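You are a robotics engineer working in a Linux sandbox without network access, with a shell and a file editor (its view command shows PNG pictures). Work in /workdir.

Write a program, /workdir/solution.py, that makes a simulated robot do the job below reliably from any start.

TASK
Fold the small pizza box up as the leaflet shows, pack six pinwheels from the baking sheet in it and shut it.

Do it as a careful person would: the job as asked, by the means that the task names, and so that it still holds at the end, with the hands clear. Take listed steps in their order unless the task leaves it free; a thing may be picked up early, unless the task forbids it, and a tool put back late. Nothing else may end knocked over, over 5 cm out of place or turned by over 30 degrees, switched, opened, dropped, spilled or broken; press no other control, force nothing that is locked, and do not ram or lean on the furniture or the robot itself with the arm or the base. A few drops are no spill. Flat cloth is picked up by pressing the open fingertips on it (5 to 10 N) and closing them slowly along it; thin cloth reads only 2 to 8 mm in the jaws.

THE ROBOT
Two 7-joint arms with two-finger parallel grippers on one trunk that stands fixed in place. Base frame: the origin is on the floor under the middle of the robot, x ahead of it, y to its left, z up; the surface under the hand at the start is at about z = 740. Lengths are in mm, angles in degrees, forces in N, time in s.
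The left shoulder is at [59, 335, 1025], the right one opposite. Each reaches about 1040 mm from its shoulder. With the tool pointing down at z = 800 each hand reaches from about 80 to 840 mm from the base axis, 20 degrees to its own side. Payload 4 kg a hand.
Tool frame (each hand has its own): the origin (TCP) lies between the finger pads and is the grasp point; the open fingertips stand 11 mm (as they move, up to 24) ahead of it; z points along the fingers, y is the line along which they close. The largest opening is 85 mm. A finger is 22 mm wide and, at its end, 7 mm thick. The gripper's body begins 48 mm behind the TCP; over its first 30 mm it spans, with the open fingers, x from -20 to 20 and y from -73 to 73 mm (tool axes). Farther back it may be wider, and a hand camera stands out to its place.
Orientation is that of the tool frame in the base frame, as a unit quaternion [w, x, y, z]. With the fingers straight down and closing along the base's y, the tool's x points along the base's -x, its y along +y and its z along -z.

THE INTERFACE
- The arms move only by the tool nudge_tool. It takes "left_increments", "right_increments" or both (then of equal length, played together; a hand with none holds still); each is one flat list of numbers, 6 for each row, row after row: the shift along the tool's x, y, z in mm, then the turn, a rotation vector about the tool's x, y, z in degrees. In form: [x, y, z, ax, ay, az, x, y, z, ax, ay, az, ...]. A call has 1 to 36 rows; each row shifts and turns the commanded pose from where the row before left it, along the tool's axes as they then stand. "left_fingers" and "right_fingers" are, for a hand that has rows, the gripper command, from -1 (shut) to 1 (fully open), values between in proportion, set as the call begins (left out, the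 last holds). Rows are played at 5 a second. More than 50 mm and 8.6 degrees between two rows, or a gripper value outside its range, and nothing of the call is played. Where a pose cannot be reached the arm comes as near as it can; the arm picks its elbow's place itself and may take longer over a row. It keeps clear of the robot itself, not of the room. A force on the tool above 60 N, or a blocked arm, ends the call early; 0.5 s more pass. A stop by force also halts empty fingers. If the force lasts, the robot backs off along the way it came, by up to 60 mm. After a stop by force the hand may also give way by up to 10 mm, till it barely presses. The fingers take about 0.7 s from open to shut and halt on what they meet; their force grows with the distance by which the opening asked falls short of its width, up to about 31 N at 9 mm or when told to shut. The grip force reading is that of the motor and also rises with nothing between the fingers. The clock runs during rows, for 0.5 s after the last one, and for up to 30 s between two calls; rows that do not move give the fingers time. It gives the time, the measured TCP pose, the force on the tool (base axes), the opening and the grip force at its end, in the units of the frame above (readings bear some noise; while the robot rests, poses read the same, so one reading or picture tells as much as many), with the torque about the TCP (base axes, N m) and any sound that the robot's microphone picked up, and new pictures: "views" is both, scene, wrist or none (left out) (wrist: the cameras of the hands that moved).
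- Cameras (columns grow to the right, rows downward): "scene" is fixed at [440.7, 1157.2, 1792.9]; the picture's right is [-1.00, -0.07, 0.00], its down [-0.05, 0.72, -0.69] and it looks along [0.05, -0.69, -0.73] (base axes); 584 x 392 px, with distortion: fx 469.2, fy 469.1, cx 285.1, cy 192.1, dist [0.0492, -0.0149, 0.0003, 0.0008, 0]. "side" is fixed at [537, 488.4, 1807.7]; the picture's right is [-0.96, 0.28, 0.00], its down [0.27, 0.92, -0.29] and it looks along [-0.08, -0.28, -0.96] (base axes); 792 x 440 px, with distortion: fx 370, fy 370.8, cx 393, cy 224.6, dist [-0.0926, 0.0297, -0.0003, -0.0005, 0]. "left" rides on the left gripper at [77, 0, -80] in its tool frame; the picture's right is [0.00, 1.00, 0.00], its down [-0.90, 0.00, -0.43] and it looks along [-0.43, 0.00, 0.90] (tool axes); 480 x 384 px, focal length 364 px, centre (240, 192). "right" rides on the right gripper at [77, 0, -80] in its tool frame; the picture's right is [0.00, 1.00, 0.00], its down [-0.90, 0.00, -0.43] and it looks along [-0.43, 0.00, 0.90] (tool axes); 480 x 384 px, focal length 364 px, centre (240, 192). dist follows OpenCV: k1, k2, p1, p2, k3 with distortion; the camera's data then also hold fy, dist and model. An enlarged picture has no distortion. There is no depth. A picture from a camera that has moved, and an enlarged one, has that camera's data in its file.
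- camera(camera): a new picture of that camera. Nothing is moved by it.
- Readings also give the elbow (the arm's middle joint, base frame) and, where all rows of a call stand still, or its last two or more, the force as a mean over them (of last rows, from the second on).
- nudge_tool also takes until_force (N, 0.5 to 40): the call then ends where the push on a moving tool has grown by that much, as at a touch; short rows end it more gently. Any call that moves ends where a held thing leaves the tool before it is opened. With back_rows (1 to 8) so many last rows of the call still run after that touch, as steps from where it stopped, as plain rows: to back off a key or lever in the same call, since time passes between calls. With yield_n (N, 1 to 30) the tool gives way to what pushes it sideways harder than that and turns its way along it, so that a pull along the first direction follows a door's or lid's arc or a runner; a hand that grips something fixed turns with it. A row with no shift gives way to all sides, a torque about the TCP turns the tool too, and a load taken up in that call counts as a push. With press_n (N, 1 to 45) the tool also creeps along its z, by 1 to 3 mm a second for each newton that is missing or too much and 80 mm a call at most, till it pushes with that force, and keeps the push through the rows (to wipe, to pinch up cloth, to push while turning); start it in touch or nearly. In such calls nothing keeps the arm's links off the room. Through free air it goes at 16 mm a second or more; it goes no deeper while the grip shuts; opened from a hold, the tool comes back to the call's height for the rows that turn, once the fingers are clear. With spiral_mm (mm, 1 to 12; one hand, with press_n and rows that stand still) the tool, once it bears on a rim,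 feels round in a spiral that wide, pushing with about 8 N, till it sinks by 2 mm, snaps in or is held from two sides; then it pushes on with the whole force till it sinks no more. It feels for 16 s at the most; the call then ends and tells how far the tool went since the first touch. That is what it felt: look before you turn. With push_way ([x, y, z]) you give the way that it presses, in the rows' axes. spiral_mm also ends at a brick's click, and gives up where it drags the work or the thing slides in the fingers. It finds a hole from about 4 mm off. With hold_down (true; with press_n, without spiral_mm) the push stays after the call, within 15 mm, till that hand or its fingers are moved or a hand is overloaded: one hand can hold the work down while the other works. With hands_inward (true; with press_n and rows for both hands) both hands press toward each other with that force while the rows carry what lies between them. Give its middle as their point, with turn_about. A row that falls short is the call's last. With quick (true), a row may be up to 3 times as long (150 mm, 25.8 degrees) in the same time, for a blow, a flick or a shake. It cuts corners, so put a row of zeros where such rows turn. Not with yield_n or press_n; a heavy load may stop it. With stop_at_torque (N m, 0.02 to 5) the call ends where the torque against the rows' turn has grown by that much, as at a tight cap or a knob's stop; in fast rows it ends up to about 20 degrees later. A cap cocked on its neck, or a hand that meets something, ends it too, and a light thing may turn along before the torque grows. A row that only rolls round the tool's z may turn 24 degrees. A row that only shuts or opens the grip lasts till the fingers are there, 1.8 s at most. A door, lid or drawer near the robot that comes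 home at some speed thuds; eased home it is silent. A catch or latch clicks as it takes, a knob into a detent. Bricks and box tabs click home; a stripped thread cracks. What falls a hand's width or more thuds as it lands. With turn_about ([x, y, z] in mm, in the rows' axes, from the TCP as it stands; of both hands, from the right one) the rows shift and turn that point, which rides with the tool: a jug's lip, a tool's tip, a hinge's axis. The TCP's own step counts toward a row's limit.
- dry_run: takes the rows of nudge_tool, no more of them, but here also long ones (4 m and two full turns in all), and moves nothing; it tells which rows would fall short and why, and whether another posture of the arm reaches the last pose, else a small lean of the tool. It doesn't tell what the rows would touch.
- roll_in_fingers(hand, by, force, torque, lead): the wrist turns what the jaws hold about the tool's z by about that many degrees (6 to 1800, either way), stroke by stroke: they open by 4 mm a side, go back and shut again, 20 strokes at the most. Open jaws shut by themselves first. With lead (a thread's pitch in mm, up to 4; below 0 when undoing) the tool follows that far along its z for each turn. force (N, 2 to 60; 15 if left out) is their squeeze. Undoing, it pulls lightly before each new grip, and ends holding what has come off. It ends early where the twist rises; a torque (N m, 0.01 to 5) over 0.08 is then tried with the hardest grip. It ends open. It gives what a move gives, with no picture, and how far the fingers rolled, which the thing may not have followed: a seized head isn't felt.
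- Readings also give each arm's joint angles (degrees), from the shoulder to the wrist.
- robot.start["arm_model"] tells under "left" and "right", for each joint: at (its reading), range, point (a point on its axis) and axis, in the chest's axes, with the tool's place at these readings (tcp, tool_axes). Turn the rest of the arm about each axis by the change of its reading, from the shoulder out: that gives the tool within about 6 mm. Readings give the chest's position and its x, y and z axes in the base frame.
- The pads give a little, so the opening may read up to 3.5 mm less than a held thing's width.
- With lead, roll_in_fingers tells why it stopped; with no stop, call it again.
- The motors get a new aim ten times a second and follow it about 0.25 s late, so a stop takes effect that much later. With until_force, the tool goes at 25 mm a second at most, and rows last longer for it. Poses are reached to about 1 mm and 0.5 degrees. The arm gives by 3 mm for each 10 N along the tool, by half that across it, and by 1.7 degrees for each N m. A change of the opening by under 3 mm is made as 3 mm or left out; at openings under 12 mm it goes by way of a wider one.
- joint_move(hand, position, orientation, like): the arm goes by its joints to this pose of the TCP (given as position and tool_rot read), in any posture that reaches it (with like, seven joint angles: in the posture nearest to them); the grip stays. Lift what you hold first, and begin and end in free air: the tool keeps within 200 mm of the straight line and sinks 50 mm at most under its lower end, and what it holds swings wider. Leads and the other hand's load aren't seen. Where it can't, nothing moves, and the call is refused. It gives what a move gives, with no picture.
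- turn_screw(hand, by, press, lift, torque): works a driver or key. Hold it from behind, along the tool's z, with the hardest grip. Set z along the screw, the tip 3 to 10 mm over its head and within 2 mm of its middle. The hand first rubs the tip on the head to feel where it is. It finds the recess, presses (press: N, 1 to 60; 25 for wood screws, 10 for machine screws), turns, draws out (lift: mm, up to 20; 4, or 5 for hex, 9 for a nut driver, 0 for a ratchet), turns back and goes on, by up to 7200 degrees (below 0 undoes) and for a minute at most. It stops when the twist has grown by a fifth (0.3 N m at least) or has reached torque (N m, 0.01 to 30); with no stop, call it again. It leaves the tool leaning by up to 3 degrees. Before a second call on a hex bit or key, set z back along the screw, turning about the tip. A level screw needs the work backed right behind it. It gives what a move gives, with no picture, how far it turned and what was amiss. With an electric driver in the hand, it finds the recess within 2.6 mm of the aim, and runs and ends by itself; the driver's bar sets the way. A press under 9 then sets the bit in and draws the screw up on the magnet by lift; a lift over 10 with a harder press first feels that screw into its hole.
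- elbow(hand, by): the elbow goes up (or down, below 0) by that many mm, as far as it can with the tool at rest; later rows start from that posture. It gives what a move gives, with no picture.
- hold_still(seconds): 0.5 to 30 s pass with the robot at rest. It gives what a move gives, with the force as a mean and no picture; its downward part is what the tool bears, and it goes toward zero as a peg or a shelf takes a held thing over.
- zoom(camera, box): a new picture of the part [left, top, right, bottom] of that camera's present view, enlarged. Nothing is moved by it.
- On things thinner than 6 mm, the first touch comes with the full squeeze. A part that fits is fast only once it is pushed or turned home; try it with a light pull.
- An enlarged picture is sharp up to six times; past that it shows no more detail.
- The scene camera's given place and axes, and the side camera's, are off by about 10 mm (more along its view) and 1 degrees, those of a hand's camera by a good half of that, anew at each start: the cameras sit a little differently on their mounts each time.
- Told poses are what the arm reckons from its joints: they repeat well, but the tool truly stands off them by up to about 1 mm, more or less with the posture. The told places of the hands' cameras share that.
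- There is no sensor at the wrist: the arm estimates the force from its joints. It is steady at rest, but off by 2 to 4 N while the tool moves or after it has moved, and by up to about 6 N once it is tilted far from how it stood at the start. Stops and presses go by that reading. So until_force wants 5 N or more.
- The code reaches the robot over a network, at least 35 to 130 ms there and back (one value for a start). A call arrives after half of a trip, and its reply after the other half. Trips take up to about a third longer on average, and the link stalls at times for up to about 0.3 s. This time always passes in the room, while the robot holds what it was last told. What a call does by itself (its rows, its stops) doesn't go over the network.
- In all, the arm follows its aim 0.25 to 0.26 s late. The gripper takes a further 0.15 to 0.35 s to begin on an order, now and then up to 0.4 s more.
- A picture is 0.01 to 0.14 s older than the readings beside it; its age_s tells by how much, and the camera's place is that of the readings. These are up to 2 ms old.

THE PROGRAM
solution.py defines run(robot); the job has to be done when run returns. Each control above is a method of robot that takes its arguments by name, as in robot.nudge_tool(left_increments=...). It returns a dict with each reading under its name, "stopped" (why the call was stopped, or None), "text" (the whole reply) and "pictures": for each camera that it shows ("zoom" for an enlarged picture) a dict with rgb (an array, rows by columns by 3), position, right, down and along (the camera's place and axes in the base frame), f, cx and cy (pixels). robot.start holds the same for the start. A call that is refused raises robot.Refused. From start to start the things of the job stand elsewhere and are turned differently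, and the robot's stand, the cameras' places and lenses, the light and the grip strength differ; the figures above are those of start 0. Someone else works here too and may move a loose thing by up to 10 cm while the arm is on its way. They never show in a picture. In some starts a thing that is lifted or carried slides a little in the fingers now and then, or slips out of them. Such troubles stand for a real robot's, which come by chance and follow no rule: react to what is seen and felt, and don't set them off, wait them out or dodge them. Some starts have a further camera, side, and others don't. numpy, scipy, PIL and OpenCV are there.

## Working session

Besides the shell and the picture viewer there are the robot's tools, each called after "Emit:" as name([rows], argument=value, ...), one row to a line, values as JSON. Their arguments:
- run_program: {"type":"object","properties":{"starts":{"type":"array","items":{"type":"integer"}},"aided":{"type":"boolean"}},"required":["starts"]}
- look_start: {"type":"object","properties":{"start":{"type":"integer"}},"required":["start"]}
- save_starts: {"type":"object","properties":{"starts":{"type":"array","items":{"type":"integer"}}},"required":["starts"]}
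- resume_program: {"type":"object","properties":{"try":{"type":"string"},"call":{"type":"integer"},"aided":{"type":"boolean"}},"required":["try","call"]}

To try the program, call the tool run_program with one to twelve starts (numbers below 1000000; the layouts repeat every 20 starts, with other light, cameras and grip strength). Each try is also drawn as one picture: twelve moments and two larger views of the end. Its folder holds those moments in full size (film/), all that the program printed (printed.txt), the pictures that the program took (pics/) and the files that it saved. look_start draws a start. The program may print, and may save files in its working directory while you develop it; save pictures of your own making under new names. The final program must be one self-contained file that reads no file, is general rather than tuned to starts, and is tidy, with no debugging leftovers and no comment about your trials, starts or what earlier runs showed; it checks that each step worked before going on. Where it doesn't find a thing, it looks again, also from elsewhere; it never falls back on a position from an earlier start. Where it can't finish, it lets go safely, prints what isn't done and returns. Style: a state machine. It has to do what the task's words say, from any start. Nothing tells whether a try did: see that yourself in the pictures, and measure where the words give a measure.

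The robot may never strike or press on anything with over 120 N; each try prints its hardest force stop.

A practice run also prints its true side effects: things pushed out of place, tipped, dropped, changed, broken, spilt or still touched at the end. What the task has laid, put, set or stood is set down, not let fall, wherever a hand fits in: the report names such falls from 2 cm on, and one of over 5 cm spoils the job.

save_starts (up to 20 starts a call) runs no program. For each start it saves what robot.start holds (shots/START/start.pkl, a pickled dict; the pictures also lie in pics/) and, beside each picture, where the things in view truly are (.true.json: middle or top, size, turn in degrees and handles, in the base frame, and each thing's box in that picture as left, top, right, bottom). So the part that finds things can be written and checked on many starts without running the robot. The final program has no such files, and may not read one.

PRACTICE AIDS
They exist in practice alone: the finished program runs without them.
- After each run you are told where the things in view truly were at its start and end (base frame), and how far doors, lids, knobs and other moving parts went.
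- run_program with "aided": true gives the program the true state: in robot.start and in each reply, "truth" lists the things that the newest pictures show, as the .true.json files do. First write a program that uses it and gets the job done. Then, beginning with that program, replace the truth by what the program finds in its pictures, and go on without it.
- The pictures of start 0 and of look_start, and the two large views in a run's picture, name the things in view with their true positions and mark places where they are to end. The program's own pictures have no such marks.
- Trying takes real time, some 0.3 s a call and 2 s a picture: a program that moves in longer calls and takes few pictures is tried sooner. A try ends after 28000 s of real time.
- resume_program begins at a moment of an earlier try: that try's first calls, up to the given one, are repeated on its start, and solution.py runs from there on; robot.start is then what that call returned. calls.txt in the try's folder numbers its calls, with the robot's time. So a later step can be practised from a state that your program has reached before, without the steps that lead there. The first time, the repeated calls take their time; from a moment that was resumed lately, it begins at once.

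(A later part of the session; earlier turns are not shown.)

```bash
cd /workdir && ls && wc -l src/*.py
```

```text
dev
pics
runs
shots
solution.py
src
start0
  197 src/p0_head.py
  272 src/p1_vision.py
   63 src/p1b_table.py
   45 src/p1c_food.py
  249 src/p2_hands.py
  397 src/p3_fold.py
  430 src/p4_job.py
 1653 total
```

```bash
cd /workdir && cat src/p0_head.py src/p1_vision.py
```

```text
"""Fold the small pizza box, pack six pinwheels in it and shut it.

Lengths are in mm, angles in degrees.  The box frame has its origin on the
table under the middle of the box's floor; u points away from the robot, v
toward the lid and z up.  A hand's attitude is (lean toward u, lean toward v,
roll); at roll 0 its camera is on the robot's side and its jaws close along v.
A pose is a point followed by an attitude.
"""
import math
import re
from collections import Counter
from contextlib import suppress
from dataclasses import dataclass, field, replace

import cv2
import numpy as np
from scipy.spatial.transform import Rotation

LEFT, RIGHT = "left", "right"
NEAR, FAR = -1, 1                 # the two sides of the box, as signs of u
TABLE_Z = 740.0


class Trouble(Exception):
    """A step did not turn out as it should."""


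# ---------------------------------------------------------------- geometry

def vec(*values):
    return np.array(values, float)


def sin(angle):
    return math.sin(math.radians(angle))


def cos(angle):
    return math.cos(math.radians(angle))


def unit(v):
    return v / np.linalg.norm(v, axis=-1, keepdims=True)


def about_z(angle):
    return np.array([[cos(angle), -sin(angle), 0], [sin(angle), cos(angle), 0], [0, 0, 1]])


def turned(rotation_vector):
    return cv2.Rodrigues(np.radians(np.asarray(rotation_vector, float)))[0]


def wrapped(angle):
    return (angle + 180) % 360 - 180


def heading(angle):
    """The direction that rises from +v by this angle."""
    return vec(0, cos(angle), sin(angle))


U, V, UP = np.eye(3)


@dataclass(frozen=True)
class Frame:
    """An upright frame that stands on the table."""
    x: float = 0.0
    y: float = 0.0
    yaw: float = 0.0
    z: float = TABLE_Z

    def world(self, points):
        return np.asarray(points, float) @ about_z(self.yaw).T + vec(self.x, self.y, self.z)

    def local(self, points):
        return (np.asarray(points, float) - vec(self.x, self.y, self.z)) @ about_z(self.yaw)

    def offset(self, other):
        """How far apart two placings of the box are, at its walls."""
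        return math.hypot(self.x - other.x, self.y - other.y) + 2 * abs(wrapped(self.yaw - other.yaw))


# ---------------------------------------------------------------- the blank

HALF_CARD = 1.5
SIDE_HINGE, SIDE_HEIGHT, EAR_HINGE = 96.5, 49.6, 98.2
FRONT_HINGE, TOP_HINGE, INNER_HINGE, INNER_EDGE = -101.6, -150.7, -157.3, -204.5
BACK_HINGE, LID_HINGE, FLAP_HINGE, WING_HINGE = 101.4, 150.5, 343.5, 92.7
WALL_HEIGHT, LID_LENGTH = LID_HINGE - BACK_HINGE, FLAP_HINGE - LID_HINGE
DOUBLE_WALL = -98.3               # middle of the locked front wall


@dataclass(frozen=True)
class Panel:
    """A piece of the blank as it lies flat: its hinge, its outline and its cut edges."""
    parent: str
    hinge: tuple
    outward: tuple
    outline: list
    cuts: list


def side_name(su):
    return "near side" if su == NEAR else "far side"


def ear_name(su, sv):
    return ("near " if su == NEAR else "far ") + ("front ear" if sv < 0 else "back ear")


def wing_name(su):
    return "near wing" if su == NEAR else "far wing"


def make_blank():
    def across(parent, hinge, sv, edge, cut_end=False):
        other = [(-u, v) for u, v in reversed(edge)]
        cuts = [edge + other] if cut_end else [edge, other]
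        return Panel(parent, (0, hinge), (0, sv), edge + other, cuts)

    panels = {
        "floor": Panel("", (0, 0), (0, 1), [(su * SIDE_HINGE, v) for su, v in (
            (1, FRONT_HINGE), (1, BACK_HINGE), (-1, BACK_HINGE), (-1, FRONT_HINGE))], []),
        "front wall": across("floor", FRONT_HINGE, -1, [(98.7, FRONT_HINGE), (98.7, TOP_HINGE)]),
        "wall top": across("front wall", TOP_HINGE, -1, [(94, TOP_HINGE), (94, INNER_HINGE)]),
        "inner wall": across("wall top", INNER_HINGE, -1, [
            (94, INNER_HINGE), (91, INNER_EDGE), (71, INNER_EDGE), (69, -207.5), (38.5, -207.5),
            (36.5, INNER_EDGE)], True),
        "back wall": across("floor", BACK_HINGE, 1, [(97.2, BACK_HINGE), (97.2, LID_HINGE)]),
        "lid": Panel("back wall", (0, LID_HINGE), (0, 1), [(su * WING_HINGE, v) for su, v in (
            (1, LID_HINGE), (1, FLAP_HINGE), (-1, FLAP_HINGE), (-1, LID_HINGE))], []),
        "flap": across("lid", FLAP_HINGE, 1, [(87.8, FLAP_HINGE), (76.3, 385.2)], True),
    }
    edge = SIDE_HINGE + SIDE_HEIGHT
    ears = {sv: [(u, sv * v) for u, v in ((100, EAR_HINGE), (100, end), (134.5, end), (145.4, end - 21),
                                          (145.4, EAR_HINGE))] for sv, end in ((-1, 158.2), (1, 156))}
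    wing = [(WING_HINGE, 156.3), (101, 158.8), (108.5, 163.8), (116, 172.4), (124, 184.7), (133.5, 202.5),
            (133.5, 321), (WING_HINGE, 338.5)]
    for su in (NEAR, FAR):
        def mirrored(points):
            return [(su * u, v) for u, v in points]
        side = mirrored([(SIDE_HINGE, -EAR_HINGE), (edge, -EAR_HINGE), (edge, EAR_HINGE),
                         (SIDE_HINGE, EAR_HINGE)])
        panels[side_name(su)] = Panel("floor", (su * SIDE_HINGE, 0), (su, 0), side, [side[1:3]])
        for sv, ear in ears.items():
            panels[ear_name(su, sv)] = Panel(side_name(su), (0, sv * EAR_HINGE), (0, sv),
                                             mirrored(ear), [mirrored(ear)])
        panels[wing_name(su)] = Panel("lid", (su * WING_HINGE, 0), (su, 0), mirrored(wing), [mirrored(wing)])
    return panels


BLANK = make_blank()


def fold(angles):
    """For each panel, the rotation and shift that take it from flat to its place in the box frame."""
    placed = {"": (np.eye(3), np.zeros(3))}
    for name, panel in BLANK.items():
        rotation, shift = placed[panel.parent]
        if angles.get(name):
            own = turned(angles[name] * vec(panel.outward[1], -panel.outward[0], 0))
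            hinge = vec(*panel.hinge, HALF_CARD)
            rotation, shift = rotation @ own, shift + rotation @ (hinge - own @ hinge)
        placed[name] = rotation, shift
    return placed


def inside(points, polygon):
    """Which of the 2-d points lie in the polygon."""
    a = np.asarray(polygon, float)
    b = np.roll(a, -1, axis=0)
    x, y = points[:, :1], points[:, 1:2]
    crossing = a[:, 0] + (y - a[:, 1]) * (b[:, 0] - a[:, 0]) / (b[:, 1] - a[:, 1] + 1e-9)
    return (((a[:, 1] > y) != (b[:, 1] > y)) & (x < crossing)).sum(axis=1) % 2 == 1


def sample_edges(spacing=5.0):
    """Points along the cut edges of the flat blank: panel, point and outward direction."""
    names, points, normals = [], [], []
    for name, panel in BLANK.items():
        for cut in panel.cuts:
            for a, b in zip(np.array(cut[:-1], float), np.array(cut[1:], float)):
                count = int(np.linalg.norm(b - a) / spacing)
                normal = unit(vec(b[1] - a[1], a[0] - b[0]))
                if inside(((a + b) / 2 + normal / 2)[None], panel.outline)[0]:
                    normal = -normal
                for k in range(count):
                    names.append(name)
                    points.append((*(a + (b - a) * (k + 1) / (count + 1)), HALF_CARD))
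                    normals.append((*normal, 0))
    return np.array(names), np.array(points), np.array(normals)


EDGE_PANEL, EDGE_POINT, EDGE_NORMAL = sample_edges()
EDGES_OF = {name: np.flatnonzero(EDGE_PANEL == name) for name in BLANK}


# ---------------------------------------------------------------- seeing the box

def sample_folds(spacing=6.0):
    """Points along the creases of the flat blank: panel, point and the crease's direction."""
    names, points, tangents = [], [], []
    for name, panel in BLANK.items():
        if panel.parent:
            a, b = vec(*panel.outline[0], HALF_CARD), vec(*panel.outline[-1], HALF_CARD)
            count = int(np.linalg.norm(b - a) / spacing)
            names += [name] * count
            points += [a + (b - a) * (k + 1) / (count + 1) for k in range(count)]
            tangents += [unit(b - a)] * count
    return np.array(names), np.array(points), np.array(tangents)


FOLD_PANEL, FOLD_POINT, FOLD_TANGENT = sample_folds()
FRONT_EARS = [ear_name(su, -1) for su in (NEAR, FAR)]
PANEL_NUMBER = {name: k for k, name in enumerate(BLANK)}
EDGE_NUMBER = np.array([PANEL_NUMBER[name] for name in EDGE_PANEL])
FOLD_NUMBER = np.array([PANEL_NUMBER[name] for name in FOLD_PANEL])


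@dataclass(frozen=True)
class Box:
    """Where the box stands and how far each of its panels is folded."""
    frame: Frame
    angles: dict = field(default_factory=dict)

    def having(self, angles):
        return Box(self.frame, {**self.angles, **angles})

    def angle(self, name):
        return self.angles.get(name, 0.0)

    def placings(self):
        """Rotations and shifts that take each flat panel to its place in the base frame."""
        placed = fold(self.angles)
        return (np.array([about_z(self.frame.yaw) @ placed[name][0] for name in BLANK]),
                self.frame.world([placed[name][1] for name in BLANK]))


def rotate_each(rotations, vectors):
    return np.einsum("nij,nj->ni", rotations, vectors)


def first_hit(placings, eye, targets):
    """How far, as a share of the way to each target, the ray from the eye runs till it meets card."""
    nearest = np.full(len(targets), np.inf)
    for panel, rotation, shift in zip(BLANK.values(), *placings):
        start, rays = (eye - shift) @ rotation, (targets - eye) @ rotation
        share = (HALF_CARD - start[2]) / (rays[:, 2] + 1e-9)
        met = (share > 0) & inside(start[:2] + share[:, None] * rays[:, :2], panel.outline)
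        nearest[met] = np.minimum(nearest[met], share[met])
    return nearest


def read(image, pixels):
    """The image's values at these pixel positions, and 0 outside it."""
    flat = np.clip(pixels.reshape(-1, 2) - 0.5, -9, 9999).astype(np.float32)
    grid = np.resize(flat, (len(flat) // 1024 + 1, 1024, 2))
    values = cv2.remap(image, grid, None, cv2.INTER_LINEAR)
    return values.reshape(-1, *image.shape[2:])[:len(flat)].reshape(*pixels.shape[:-1], *image.shape[2:])


class View:
    """A hand camera's picture.

    `error` is the camera's calibration, shared by all its pictures: a shift and
    a turn in its own axes, and how many pixels bright things bloom.
    `robot` lists balls (middle, radius) that cover the arms.
    `tint` is the colour in which this camera shows white; if it is not known
    yet, the brightest part of the picture is taken for white card.
    """

    def __init__(self, picture, error, robot, tint=None):
        self.error = error
        self.position = np.asarray(picture["position"], float)
        self.axes = unit(np.array([picture[k] for k in ("right", "down", "along")], float))
        self.focal, self.centre = picture["f"], vec(picture["cx"], picture["cy"])
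        rgb = cv2.GaussianBlur(np.asarray(picture["rgb"], np.float32), (0, 0), 0.6)
        least = rgb.min(axis=2)
        brightest = np.maximum(rgb[least >= np.percentile(least, 92)].mean(axis=0), 1)
        self.tint = brightest / brightest.mean() if tint is None else tint
        self.rgb = rgb * (200 / brightest.mean() / self.tint)
        self.white = self.rgb.min(axis=2) - np.ptp(self.rgb, axis=2)
        rays = self.rays(np.indices(least.shape)[::-1, ::4, ::4].transpose(1, 2, 0) + 2.0)
        clear = np.ones(rays.shape[:2], np.float32)
        for middle, radius in robot:
            way = middle - self.eye
            if way @ way > (radius + 5) ** 2:
                clear[rays @ way > math.sqrt(way @ way - radius ** 2)] = 0
        self.clear = np.pad(np.kron(clear, np.ones((4, 4), np.float32))[4:-4, 4:-4], 4)

    @property
    def eye(self):
        return self.position + self.error[:3] @ self.axes

    def project(self, points):
        seen = (points - self.eye) @ (turned(self.error[3:6]).T @ self.axes).T
        return self.centre + self.focal * seen[..., :2] / np.maximum(seen[..., 2:], 1.0)

    def rays(self, pixels):
        flat = (np.asarray(pixels, float) - self.centre) / self.focal
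        return unit(np.concatenate([flat, np.ones_like(flat[..., :1])], -1) @ turned(self.error[3:6]).T @ self.axes)

    def ground(self, pixels, z):
        """Where the rays through these pixels reach the height z."""
        rays = self.rays(pixels)
        return self.eye + rays * (z - self.eye[2]) / np.minimum(rays[..., 2:], -1e-3)

    def shows(self, pixels):
        return read(self.clear, pixels) > 0.99


@dataclass
class Contour:
    """Points of the box at which a picture should step from bright card to something darker."""
    panel: np.ndarray             # number of the panel
    flat: np.ndarray              # the point on the flat blank
    point: np.ndarray             # the point in the base frame
    outward: np.ndarray           # square to the edge and to the line of sight

    def __getitem__(self, chosen):
        return Contour(self.panel[chosen], self.flat[chosen], self.point[chosen], self.outward[chosen])

    def moved(self, placings):
        return rotate_each(placings[0][self.panel], self.flat) + placings[1][self.panel]


def contour(box, eye):
    """The cut edges that show from the eye, and the creases that stand out against the table."""
    placings = rotations, shifts = box.placings()
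    turn = rotations[EDGE_NUMBER]
    rays = unit(rotate_each(turn, EDGE_POINT) + shifts[EDGE_NUMBER] - eye)
    facing = np.sum(turn[:, :, 2] * rays, axis=1)
    outward = unit(np.cross(rotate_each(turn, np.cross(EDGE_NORMAL, UP)), rays))
    outward *= np.sign(np.sum(outward * rotate_each(turn, EDGE_NORMAL), axis=1))[:, None]
    flat = EDGE_POINT - HALF_CARD * np.sign(facing)[:, None] * UP
    cuts = Contour(EDGE_NUMBER, flat, rotate_each(turn, flat) + shifts[EDGE_NUMBER], outward)
    enclosed = np.isin(EDGE_PANEL, FRONT_EARS) & (box.angle("inner wall") > 90)
    parts = [cuts[~enclosed & (abs(facing) > 0.1) & (first_hit(placings, eye, cuts.point) > 0.995)
                  & (first_hit(placings, eye, cuts.point + 4.5 * outward) > 1.02)]]
    turn = rotations[FOLD_NUMBER]
    middle = rotate_each(turn, FOLD_POINT) + shifts[FOLD_NUMBER]
    across = unit(np.cross(rotate_each(turn, FOLD_TANGENT), middle - eye))
    for outward in (across, -across):
        flat = FOLD_POINT + HALF_CARD * np.einsum("nji,nj->ni", turn, outward)
        folds = Contour(FOLD_NUMBER, flat, middle + HALF_CARD * outward, outward)
        parts.append(folds[np.isinf(first_hit(placings, eye, middle + outward))
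                           & np.isinf(first_hit(placings, eye, middle + 7 * outward))
                           & np.isfinite(first_hit(placings, eye, middle - 3 * outward))])
    return Contour(*(np.concatenate([getattr(part, k) for part in parts])
                     for k in ("panel", "flat", "point", "outward")))


def contrast(bright, dark):
    return (bright - dark) / (abs(bright) + abs(dark) + 30)


def trace(view, box, reach):
    """Seek each contour point's step in the picture, up to `reach` pixels off.

    Gives the points that the picture shows, their directions in it, the
    pixels where the steps are, and whether a step was found.
    """
    edge = contour(box, view.eye)
    pixels = view.project(edge.point)
    normals = unit(view.project(edge.point + edge.outward) - pixels + 1e-9)
    shown = view.shows(pixels - 3 * normals) & view.shows(pixels + 3 * normals)
    edge, pixels, normals = edge[shown], pixels[shown], normals[shown]
    offsets = np.arange(-reach - 1.5, reach + 1.6, 0.5)
    along = normals[:, ::-1] * vec(1, -1)
    lines = pixels[:, None] + offsets[:, None] * normals[:, None]
    profile = sum(read(view.white, lines + k * along[:, None]) for k in (-2, 0, 2)) / 3
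    drop = profile[:, :-4] - profile[:, 4:]
    weighted = drop * np.exp(-0.5 * (offsets[2:-2] / reach) ** 2)
    peak = (drop[:, 1:-1] >= drop[:, :-2]) & (drop[:, 1:-1] > drop[:, 2:])
    rows = np.arange(len(drop))
    best = np.argmax(np.where(peak, weighted[:, 1:-1], -1), axis=1) + 1
    before, at, after = (drop[rows, best + k] for k in (-1, 0, 1))
    shift = offsets[best + 2] + 0.25 * (after - before) / np.maximum(2 * at - before - after, 1e-6)
    found = peak[rows, best - 1] & (contrast(profile[rows, best], profile[rows, best + 4]) > 0.06)
    return edge, normals, pixels + np.where(found, shift, 0)[:, None] * normals, found


@dataclass
class Sighting:
    """A fit of the box to pictures."""
    box: Box
    share: float                  # of the contour points in view, those that lie on a step
    spread: float                 # how loosely the pictures fix the box's place, mm
    panel_shares: dict            # the same share for each panel with enough points in view

    @property
    def good(self):
        return self.share > 0.6 and self.spread < 1.5


CAMERA_TOLERANCE = vec(6, 6, 8, 0.8, 0.8, 0.8, 0.5)


def fit(views, box, loose=None, cameras=(), reaches=(12, 8, 5, 3, 3, 2)):
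    """Fit the box's place, the `loose` angles (name: tolerance) and these cameras' errors."""
    loose = loose or {}
    first = np.concatenate([[box.frame.x, box.frame.y, box.frame.yaw], [box.angle(k) for k in loose], *cameras])
    tolerance = np.concatenate([[100, 100, 30], list(loose.values()), *[CAMERA_TOLERANCE] * len(cameras)])

    def apply(values):
        for error, new in zip(cameras, values[3 + len(loose):].reshape(-1, 7)):
            error[:] = new
        return Box(Frame(*values[:3], box.frame.z), {**box.angles, **dict(zip(loose, values[3:]))})

    def misfit(values):
        placings = apply(values).placings()
        return np.concatenate([
            np.sum((view.project(edge.moved(placings)) - pixels) * normals, axis=1) + view.error[6]
            for view, (edge, normals, pixels, _) in zip(views, traces)])

    values = first.copy()
    for reach in reaches:
        traces = [trace(view, apply(values), reach) for view in views]
        found = np.concatenate([each[3] for each in traces])
        gaps = misfit(values)
        slopes = np.array([misfit(values + 0.01 * step) - gaps for step in np.eye(len(values))]).T / 0.01
        change = np.zeros(len(values))
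        for _ in range(5):
            weight = found / (1 + ((gaps + slopes @ change) / (0.25 * reach)) ** 2)
            stiffness = slopes.T @ (weight[:, None] * slopes) + np.diag(tolerance ** -2.0)
            change = -np.linalg.solve(stiffness, slopes.T @ (weight * gaps) + (values - first) / tolerance ** 2)
        values = values + change
    hit = found & (abs(misfit(values)) < 1.5)
    panel = np.concatenate([each[0].panel for each in traces])
    spread = math.sqrt(np.diag(np.linalg.inv(stiffness))[:3] @ vec(1, 1, 4))
    shares = {name: hit[panel == k].mean() for name, k in PANEL_NUMBER.items() if (panel == k).sum() >= 6}
    return Sighting(apply(values), hit.sum() / max(len(hit), 1), spread, shares)


def search(view, box, span, turn, step=9.0):
    """The best match for the box within `span` mm and `turn` degrees of where it is expected."""
    edge = contour(box, view.eye)[::3]
    points, outward = box.frame.local(edge.point), edge.outward @ about_z(box.frame.yaw)
    white = cv2.GaussianBlur(view.white, (0, 0), 1.5)
    grid = np.arange(-span, span + 1, step)
    shifts = np.stack(np.meshgrid(grid, grid, [0.0]), -1).reshape(-1, 1, 3)
    best = -np.inf, box
    for yaw in box.frame.yaw + np.arange(-turn, turn + 1, step / 3):
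        frame = replace(box.frame, yaw=yaw)
        inner, outer = (view.project(frame.world(points + d * outward) + shifts) for d in (-0.8 * step, 0.8 * step))
        match = np.clip(contrast(read(white, inner), read(white, outer)) / 0.15, -0.5, 1) - 0.4
        score = np.sum(match * (view.shows(inner) & view.shows(outer)), axis=1)
        if score.max() > best[0]:
            dx, dy, _ = shifts[score.argmax(), 0]
            best = score.max(), Box(replace(frame, x=frame.x + dx, y=frame.y + dy), box.angles)
    return best[1]


def scan_angle(views, box, names, angles):
    """The angle of the panel names[0] at which the pictures best show the edges of these panels."""
    numbers = [PANEL_NUMBER[name] for name in names]
    scores = []
    for angle in angles:
        score = 0.0
        for view in views:
            edge = contour(box.having({names[0]: angle}), view.eye)
            edge = edge[np.isin(edge.panel, numbers)]
            inner, outer = (view.project(edge.point + d * edge.outward) for d in (-2, 2))
            match = np.clip(contrast(read(view.white, inner), read(view.white, outer)) / 0.15, -0.5, 1) - 0.3
            score += np.sum(match * view.shows(inner))
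        scores.append(score)
    return float(angles[int(np.argmax(scores))])
```

```bash
cd /workdir && cat src/p1b_table.py src/p1c_food.py src/p2_hands.py
```

```text
# ---------------------------------------------------------------- seeing the table

MAP_CORNER, MAP_SHAPE, MAP_STEP = vec(120, -300), (160, 240), 5.0


def room_on_table(views, box):
    """A map of the distance to whatever is neither bare table nor blank, and the x of the table's near edge."""
    cells = MAP_CORNER + MAP_STEP * np.indices(MAP_SHAPE).reshape(2, -1).T
    points = np.column_stack([cells, np.full(len(cells), box.frame.z)])
    bare = np.zeros(len(cells), bool)
    for view in views:
        pixels = view.project(points)
        red, green, blue = read(view.rgb, pixels).T
        bare |= view.shows(pixels) & (green > 1.07 * red) & (green > blue) & (green > 20)
    bare = cv2.morphologyEx(bare.reshape(MAP_SHAPE).astype(np.uint8), cv2.MORPH_OPEN, np.ones((3, 3)))
    flat = box.frame.local(points)[:, :2]
    blank = np.any([inside(flat, panel.outline) for panel in BLANK.values()], axis=0).reshape(MAP_SHAPE)
    blank = cv2.dilate(blank.astype(np.uint8), np.ones((3, 3)))
    edge = np.argmax(bare.sum(axis=1) >= 8)
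    blank[:edge] = 0
    free = cv2.morphologyEx(bare | blank, cv2.MORPH_CLOSE, np.ones((3, 3)))
    room = cv2.distanceTransform(free, cv2.DIST_L2, 3) - cv2.distanceTransform(1 - free, cv2.DIST_L2, 3)
    return MAP_STEP * room, MAP_CORNER[0] + MAP_STEP * edge


OUTLINE_NEEDS = np.column_stack([EDGE_POINT[::6, :2], np.full(len(EDGE_POINT[::6]), 8)])
WORK_NEEDS = np.array([(-165, 0, 12), (-146, -150, 5), (-146, 150, 5), (-135, 320, 0), (-80, 384, 5), (80, 384, 10),
                       *[(u, -207, 18) for u in range(-90, 91, 30)], (0, -220, 20), (146, -156, 18),
                       *[(175, v, 30) for v in range(-160, 161, 40)], *[(150, v, 25) for v in range(200, 341, 35)]])


def crowding(room, frame, needs):
    """How far the room falls short of the needs: rows of (u, v, clearance) in this frame."""
    cells = (frame.world(needs * vec(1, 1, 0))[:, :2] - MAP_CORNER) / MAP_STEP
    lack = np.maximum(needs[:, 2] - read(room, cells[:, ::-1] + 0.5), 0)
    return (lack.max() / 4) ** 2 + np.sum((lack / 12) ** 2)


def place_cost(room, frame):
    """How badly the blank would lie here, for the arms' reach and for the room that the hands need."""
    awkward = ((frame.x - 455) / 30) ** 2 + ((frame.y - 185) / 45) ** 2 + (frame.yaw / 5) ** 2
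    return awkward + crowding(room, frame, WORK_NEEDS)


def places(yaws):
    return (Frame(x, y, yaw) for x in range(380, 601, 5) for y in range(80, 331, 10) for yaw in yaws)


def best_place(room):
    return min(places(range(-12, 13, 3)), key=lambda frame: place_cost(room, frame))


def turning_place(room, start, goal):
    """A place on the way at which the blank has room to turn to the goal's yaw."""
    def cost(frame):
        ways = [math.hypot(frame.x - end.x, frame.y - end.y) for end in (start, goal)]
        return (ways[0] / 60 + ways[1] / 90 + ((frame.x - 470) / 60) ** 2
                + max(crowding(room, replace(frame, yaw=yaw), OUTLINE_NEEDS)
                      for yaw in np.linspace(start.yaw, goal.yaw, 4)))

    return min([start, *places([start.yaw])], key=cost)


# ---------------------------------------------------------------- seeing the pinwheels

PINWHEEL_HEIGHT, PINWHEEL_RADIUS = 23.0, 22.0
SHEET_FLOOR, BOX_FLOOR = 4.0, 3.0
PINWHEEL_Z = SHEET_FLOOR + PINWHEEL_HEIGHT / 2


def patch(middle, half, step):
    """A level square of points around this one."""
    offsets = step * (np.indices((2 * half + 1,) * 2).transpose(1, 2, 0) - half)
    return middle + np.dstack([offsets, np.zeros(offsets.shape[:2])])


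def dough_at(view, points):
    red, green, blue = np.moveaxis(read(view.rgb, view.project(points)), -1, 0)
    return (red > 1.8 * blue + 4) & (red > 1.17 * green)


def shows_spiral(view, middle):
    """Whether the pinwheel's upper face bears the red spiral; its underside is plain."""
    red, green, _ = np.moveaxis(read(view.rgb, view.project(patch(middle + 11 * UP, 10, 1.0))), -1, 0)
    return np.std(green / (red + 1)) > 0.035


def find_pinwheels(view, table_edge):
    """The middles of the round orange things on the table."""
    step = 1.5
    grid = patch(view.ground(view.centre, TABLE_Z + PINWHEEL_Z), 200, step)
    dough = cv2.morphologyEx(dough_at(view, grid).astype(np.uint8), cv2.MORPH_CLOSE, np.ones((3, 3)))
    depth = step * cv2.distanceTransform(dough, cv2.DIST_L2, 5) * (grid[..., 0] > table_edge)
    found = []
    while depth.max() > 0.7 * PINWHEEL_RADIUS:
        peak = np.unravel_index(depth.argmax(), depth.shape)
        middle, radius = grid[peak], depth[peak]
        depth[np.linalg.norm(grid - middle, axis=2) < 1.5 * radius] = 0
        for _ in range(3):
            apart = np.linalg.norm(grid - middle, axis=2)
            middle = grid[(apart < PINWHEEL_RADIUS + 5) & (dough > 0)].mean(axis=0)
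        ring = abs(apart - PINWHEEL_RADIUS - 8) < 1
        clear = np.mean((dough[ring] == 0) & view.shows(view.project(grid[ring])))
        if radius < 1.35 * PINWHEEL_RADIUS and clear > 0.45 and view.shows(view.project(grid[apart < 14])).all():
            found.append(middle)
    return found


# ---------------------------------------------------------------- moving the hands

TCP, TIP = vec(0, 0, 0), vec(0, 0, 24)      # points of the tool: its origin, and the tip of the shut fingers
WIDE = 85.0
DOWN = np.diag([-1.0, 1.0, -1.0])
SHOULDER = {LEFT: vec(59, 335, 1025), RIGHT: vec(59, -335, 1025)}
WRIST, ARM_LENGTH = vec(0, 0, -310), 722.0  # the wrist as a point of the tool, and its reach from the shoulder
HOME = {LEFT: ([480, 170, 1080], [3, 26, -32, 76, 14, 82, 145]),          # the TCP's place and the joint angles
        RIGHT: ([480, -330, 1060], [-38, 35, -72, 84, 35, 83, 145])}


def orientation(attitude):
    return turned((-attitude[1], attitude[0], 0)) @ about_z(attitude[2]) @ DOWN


def attitude_of(rotation, near_roll):
    back = -rotation[:, 2]
    level = math.hypot(back[0], back[1])
    lean = back[:2] * math.degrees(math.atan2(level, back[2])) / max(level, 1e-9)
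    rolled = turned((lean[1], -lean[0], 0)) @ rotation @ DOWN
    return vec(*lean, near_roll + wrapped(math.degrees(math.atan2(rolled[1, 0], rolled[0, 0])) - near_roll))


def pose_along(point, forward, camera_side, near_roll):
    """The pose whose fingers point `forward`, with the camera toward `camera_side`."""
    z = unit(forward)
    x = unit(camera_side - z * (camera_side @ z))
    return vec(*point, *attitude_of(np.column_stack([x, np.cross(z, x), z]), near_roll))


def within_reach(hand, place, attitude, point):
    """The attitude, leant toward the shoulder as far as is needed to bring the tool's point to this place."""
    for _ in range(30):
        way = SHOULDER[hand] - place - orientation(attitude) @ (WRIST - point)
        if np.linalg.norm(way) <= ARM_LENGTH:
            break
        attitude = attitude + vec(*unit(way[:2]), 0)
    return attitude


def shifted(pose, du=0.0, dv=0.0, dz=0.0):
    return vec(*pose) + vec(du, dv, dz, 0, 0, 0)


def tip_depth(gap):
    """How far the fingertips stand ahead of the TCP: they swing on an arc as they open."""
    return 24 - 0.935 * (56.9 - math.sqrt(57.15 ** 2 - (gap / 2 - 4.9) ** 2))


def pad_edge(gap, roll, toward):
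    """The inner edge of the fingertip that stands on this side, as a point of the tool."""
    return vec(0, gap / 2 * np.sign((about_z(roll) @ V)[:2] @ toward), tip_depth(gap))


class Hands:
    """Moves both arms by poses given in `frame`, and keeps track of where they were sent."""

    def __init__(self, robot):
        self.robot, self.reply, self.frame = robot, robot.start, Frame()
        self.aim, self.holding, self.clicks = {}, set(), 0
        for hand in (LEFT, RIGHT):
            self.sync(hand, 0.0)

    def call(self, control, **arguments):
        try:
            reply = getattr(self.robot, control)(**arguments)
        except self.robot.Refused as refusal:
            raise Trouble(f"the robot refused a call ({refusal})") from None
        self.clicks += str(reply.get("heard")).count("click")
        self.reply = {**self.reply, **reply}
        return reply

    # readings

    def tool(self, hand):
        w, x, y, z = self.reply[hand + "_tool_rot"]
        return vec(*self.reply[hand + "_position"]), Rotation.from_quat([x, y, z, w]).as_matrix()

    def measured(self, hand, point=TIP):
        position, rotation = self.tool(hand)
        return self.frame.local(position + rotation @ point)

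    def force(self, hand):
        return vec(*self.reply[hand + "_force"]) @ about_z(self.frame.yaw)

    def gap(self, hand):
        return self.reply[hand + "_finger_gap"]

    def squeeze(self, hand):
        return self.reply[hand + "_finger_force"]

    def pose(self, hand, point=TIP):
        """The pose to which the hand was last sent."""
        position, attitude = self.aim[hand]
        return vec(*self.frame.local(position + orientation(attitude) @ point),
                   *(vec(*attitude[:2], 0) @ about_z(self.frame.yaw))[:2], attitude[2] - self.frame.yaw)

    def sync(self, hand, near_roll=None):
        """Take the measured pose as the commanded one, as after a stop or a press."""
        position, rotation = self.tool(hand)
        self.aim[hand] = position, attitude_of(rotation, self.aim[hand][1][2] if near_roll is None else near_roll)

    def balls(self):
        """Balls that cover both arms."""
        balls = []
        for hand in (LEFT, RIGHT):
            position, rotation = self.tool(hand)
            half, depth = self.gap(hand) / 2, tip_depth(self.gap(hand))
            parts = [((0, 0, -z), 48) for z in range(75, 311, 30)]
            for s in (-1, 1):
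                parts += [((0, s * (half + 4), depth - 6), 14), ((0, s * (half + 7), depth - 22), 16),
                          ((0, s * (half + 14), depth - 42), 22), ((0, s * (30 + half / 3), -50), 28)]
            balls += [(position + rotation @ vec(*at), radius) for at, radius in parts]
            balls.append((position + rotation @ vec(77, 0, -100), 32))
            wrist, elbow = position + rotation @ WRIST, vec(*self.reply[hand + "_elbow"])
            for a, b in ((wrist, elbow), (elbow, SHOULDER[hand])):
                balls += [(a + (b - a) * k / 8, 68) for k in range(9)]
        return balls

    # moves

    def rows(self, hand, start, poses, point, step, turn):
        """Aims, each within a row of the last, that carry the tool's point straight through the poses."""
        at, attitude = start[0] + orientation(start[1]) @ point, start[1]
        aims = []
        for pose in poses:
            goal = self.frame.world(pose[:3])
            final = about_z(self.frame.yaw) @ vec(*pose[3:5], 0) + vec(0, 0, pose[5] + self.frame.yaw)
            final = within_reach(hand, goal, final, point)
            swing = 1.03 * np.linalg.norm(final - attitude)
            way = np.linalg.norm(goal - at) + math.radians(swing) * np.linalg.norm(point) / 2
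            count = max(1, math.ceil(max(way / step, swing / turn)))
            for k in range(1, count + 1):
                between = attitude + (final - attitude) * k / count
                aims.append((at + (goal - at) * k / count - orientation(between) @ point, between))
            at, attitude = goal, final
        return aims

    def play(self, paths, gaps=None, contact=False, **options):
        """Play the aims of one or both hands.  Without `contact` they must be reached."""
        paths = {hand: list(path) for hand, path in paths.items()}
        options.update({hand + "_fingers": gap / 42.5 - 1 for hand, gap in (gaps or {}).items()})
        while any(paths.values()):
            count = min(36, max(map(len, paths.values())))
            for hand, path in paths.items():
                options[hand + "_increments"] = self.increments(hand, path, count)
            reply = self.call("nudge_tool", **options)
            stopped = reply["stopped"] or ("out of reach" in reply["text"] and "a pose was out of reach")
            if stopped:
                paths = self.after_stop(paths, stopped, options)
            else:
                paths = {hand: path[count:] for hand, path in paths.items()}
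        for hand in paths:
            if not contact and np.linalg.norm(self.aim[hand][0] - self.tool(hand)[0]) > 15:
                self.sync(hand)
                raise Trouble(f"the {hand} hand did not get where it was sent")

    def increments(self, hand, path, count):
        numbers = []
        for k in range(count):
            position, rotation = self.aim[hand][0], orientation(self.aim[hand][1])
            self.aim[hand] = path[min(k, len(path) - 1)] if path else self.aim[hand]
            numbers += list((self.aim[hand][0] - position) @ rotation)
            numbers += list(Rotation.from_matrix(rotation.T @ orientation(self.aim[hand][1])).as_rotvec(degrees=True))
        return [float(number) for number in numbers]

    def after_stop(self, paths, why, options):
        """What is left to play after a call was stopped."""
        for hand in paths:
            self.sync(hand)
        if "held thing left" in why:
            row = int(re.search(r"row (\d+)", why).group(1))
            left = {}
            for hand, path in paths.items():
                rest = path[min(row, len(path) - 1):] or [self.aim[hand]]
                left[hand] = [tuple(a + (b - a) * k / 3 for a, b in zip(self.aim[hand], rest[0]))
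                              for k in (1, 2)] + rest
            return left
        if "until_force" not in options or "passed its limit" in why or "out of reach" in why:
            raise Trouble(why)
        return {hand: [] for hand in paths}

    def go_home(self, hand):
        """Take up the posture whose range of wrist roll the strokes count on."""
        position, joints = HOME[hand]
        self.call("joint_move", hand=hand, position=position, orientation=[0, 0, 1, 0], like=joints)
        self.sync(hand, 0.0)

    def move(self, hand, *poses, point=TIP, step=40, turn=8, gap=None, **options):
        self.play({hand: self.rows(hand, self.aim[hand], poses, point, step, turn)},
                  None if gap is None else {hand: gap}, **options)

    def move_both(self, *pairs, step=10, turn=5):
        """Move the TCPs of both hands in step through (left, right) poses."""
        paths, ends = {LEFT: [], RIGHT: []}, dict(self.aim)
        for pair in pairs:
            parts = {hand: self.rows(hand, ends[hand], [pose], TCP, step, turn) for hand, pose in zip(paths, pair)}
            count = max(map(len, parts.values()))
            for hand, part in parts.items():
                paths[hand] += [tuple(a + (b - a) * k / count for a, b in zip(ends[hand], part[-1]))
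                                for k in range(1, count + 1)]
                ends[hand] = part[-1]
        self.play(paths)

    def stay(self, hand, rows, **options):
        self.play({hand: [self.aim[hand]] * rows}, contact=True, **options)

    def grip(self, hand, gap, rows=4):
        self.stay(hand, rows, gaps={hand: gap})

    def release(self, hand, gap):
        self.grip(hand, gap)
        self.sync(hand)

    def wait(self, seconds):
        self.call("hold_still", seconds=seconds)

    def way(self, hand, direction):
        """A direction of the frame in the tool's axes."""
        return [float(x) for x in about_z(self.frame.yaw) @ vec(*direction) @ orientation(self.aim[hand][1])]

    def touch(self, hand, point=TIP, depth=15):
        """Go down till the point touches; gives its height there."""
        position, attitude = self.aim[hand]
        self.move(hand, shifted(self.pose(hand, point), dz=-depth), point=point, step=1.5, until_force=6)
        if not self.reply["stopped"]:
            raise Trouble(f"the {hand} hand felt nothing under it")
        self.aim[hand] = vec(*position[:2], self.aim[hand][0][2]), attitude
        return self.pose(hand, point)[2]

    def hold_down(self, hand, pose, force):
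        """Press the shut fingers on the card at this pose and leave them there."""
        self.move(hand, shifted(pose, dz=130), gap=0)
        self.move(hand, shifted(pose, dz=10), step=20)
        self.touch(hand, depth=22)
        self.holding.add(hand)
        self.stay(hand, 10, press_n=force, hold_down=True, push_way=self.way(hand, -UP))

    def lift(self, hand, height):
        """Rise straight up, out of any press, till the fingertips are at least this high."""
        if hand in self.holding:
            self.holding.discard(hand)
            self.move(hand, shifted(self.pose(hand), dz=60), step=15, contact=True)
            self.sync(hand)
        pose = self.pose(hand)
        if pose[2] < height:
            self.move(hand, shifted(pose, dz=height - pose[2]), step=30)
```

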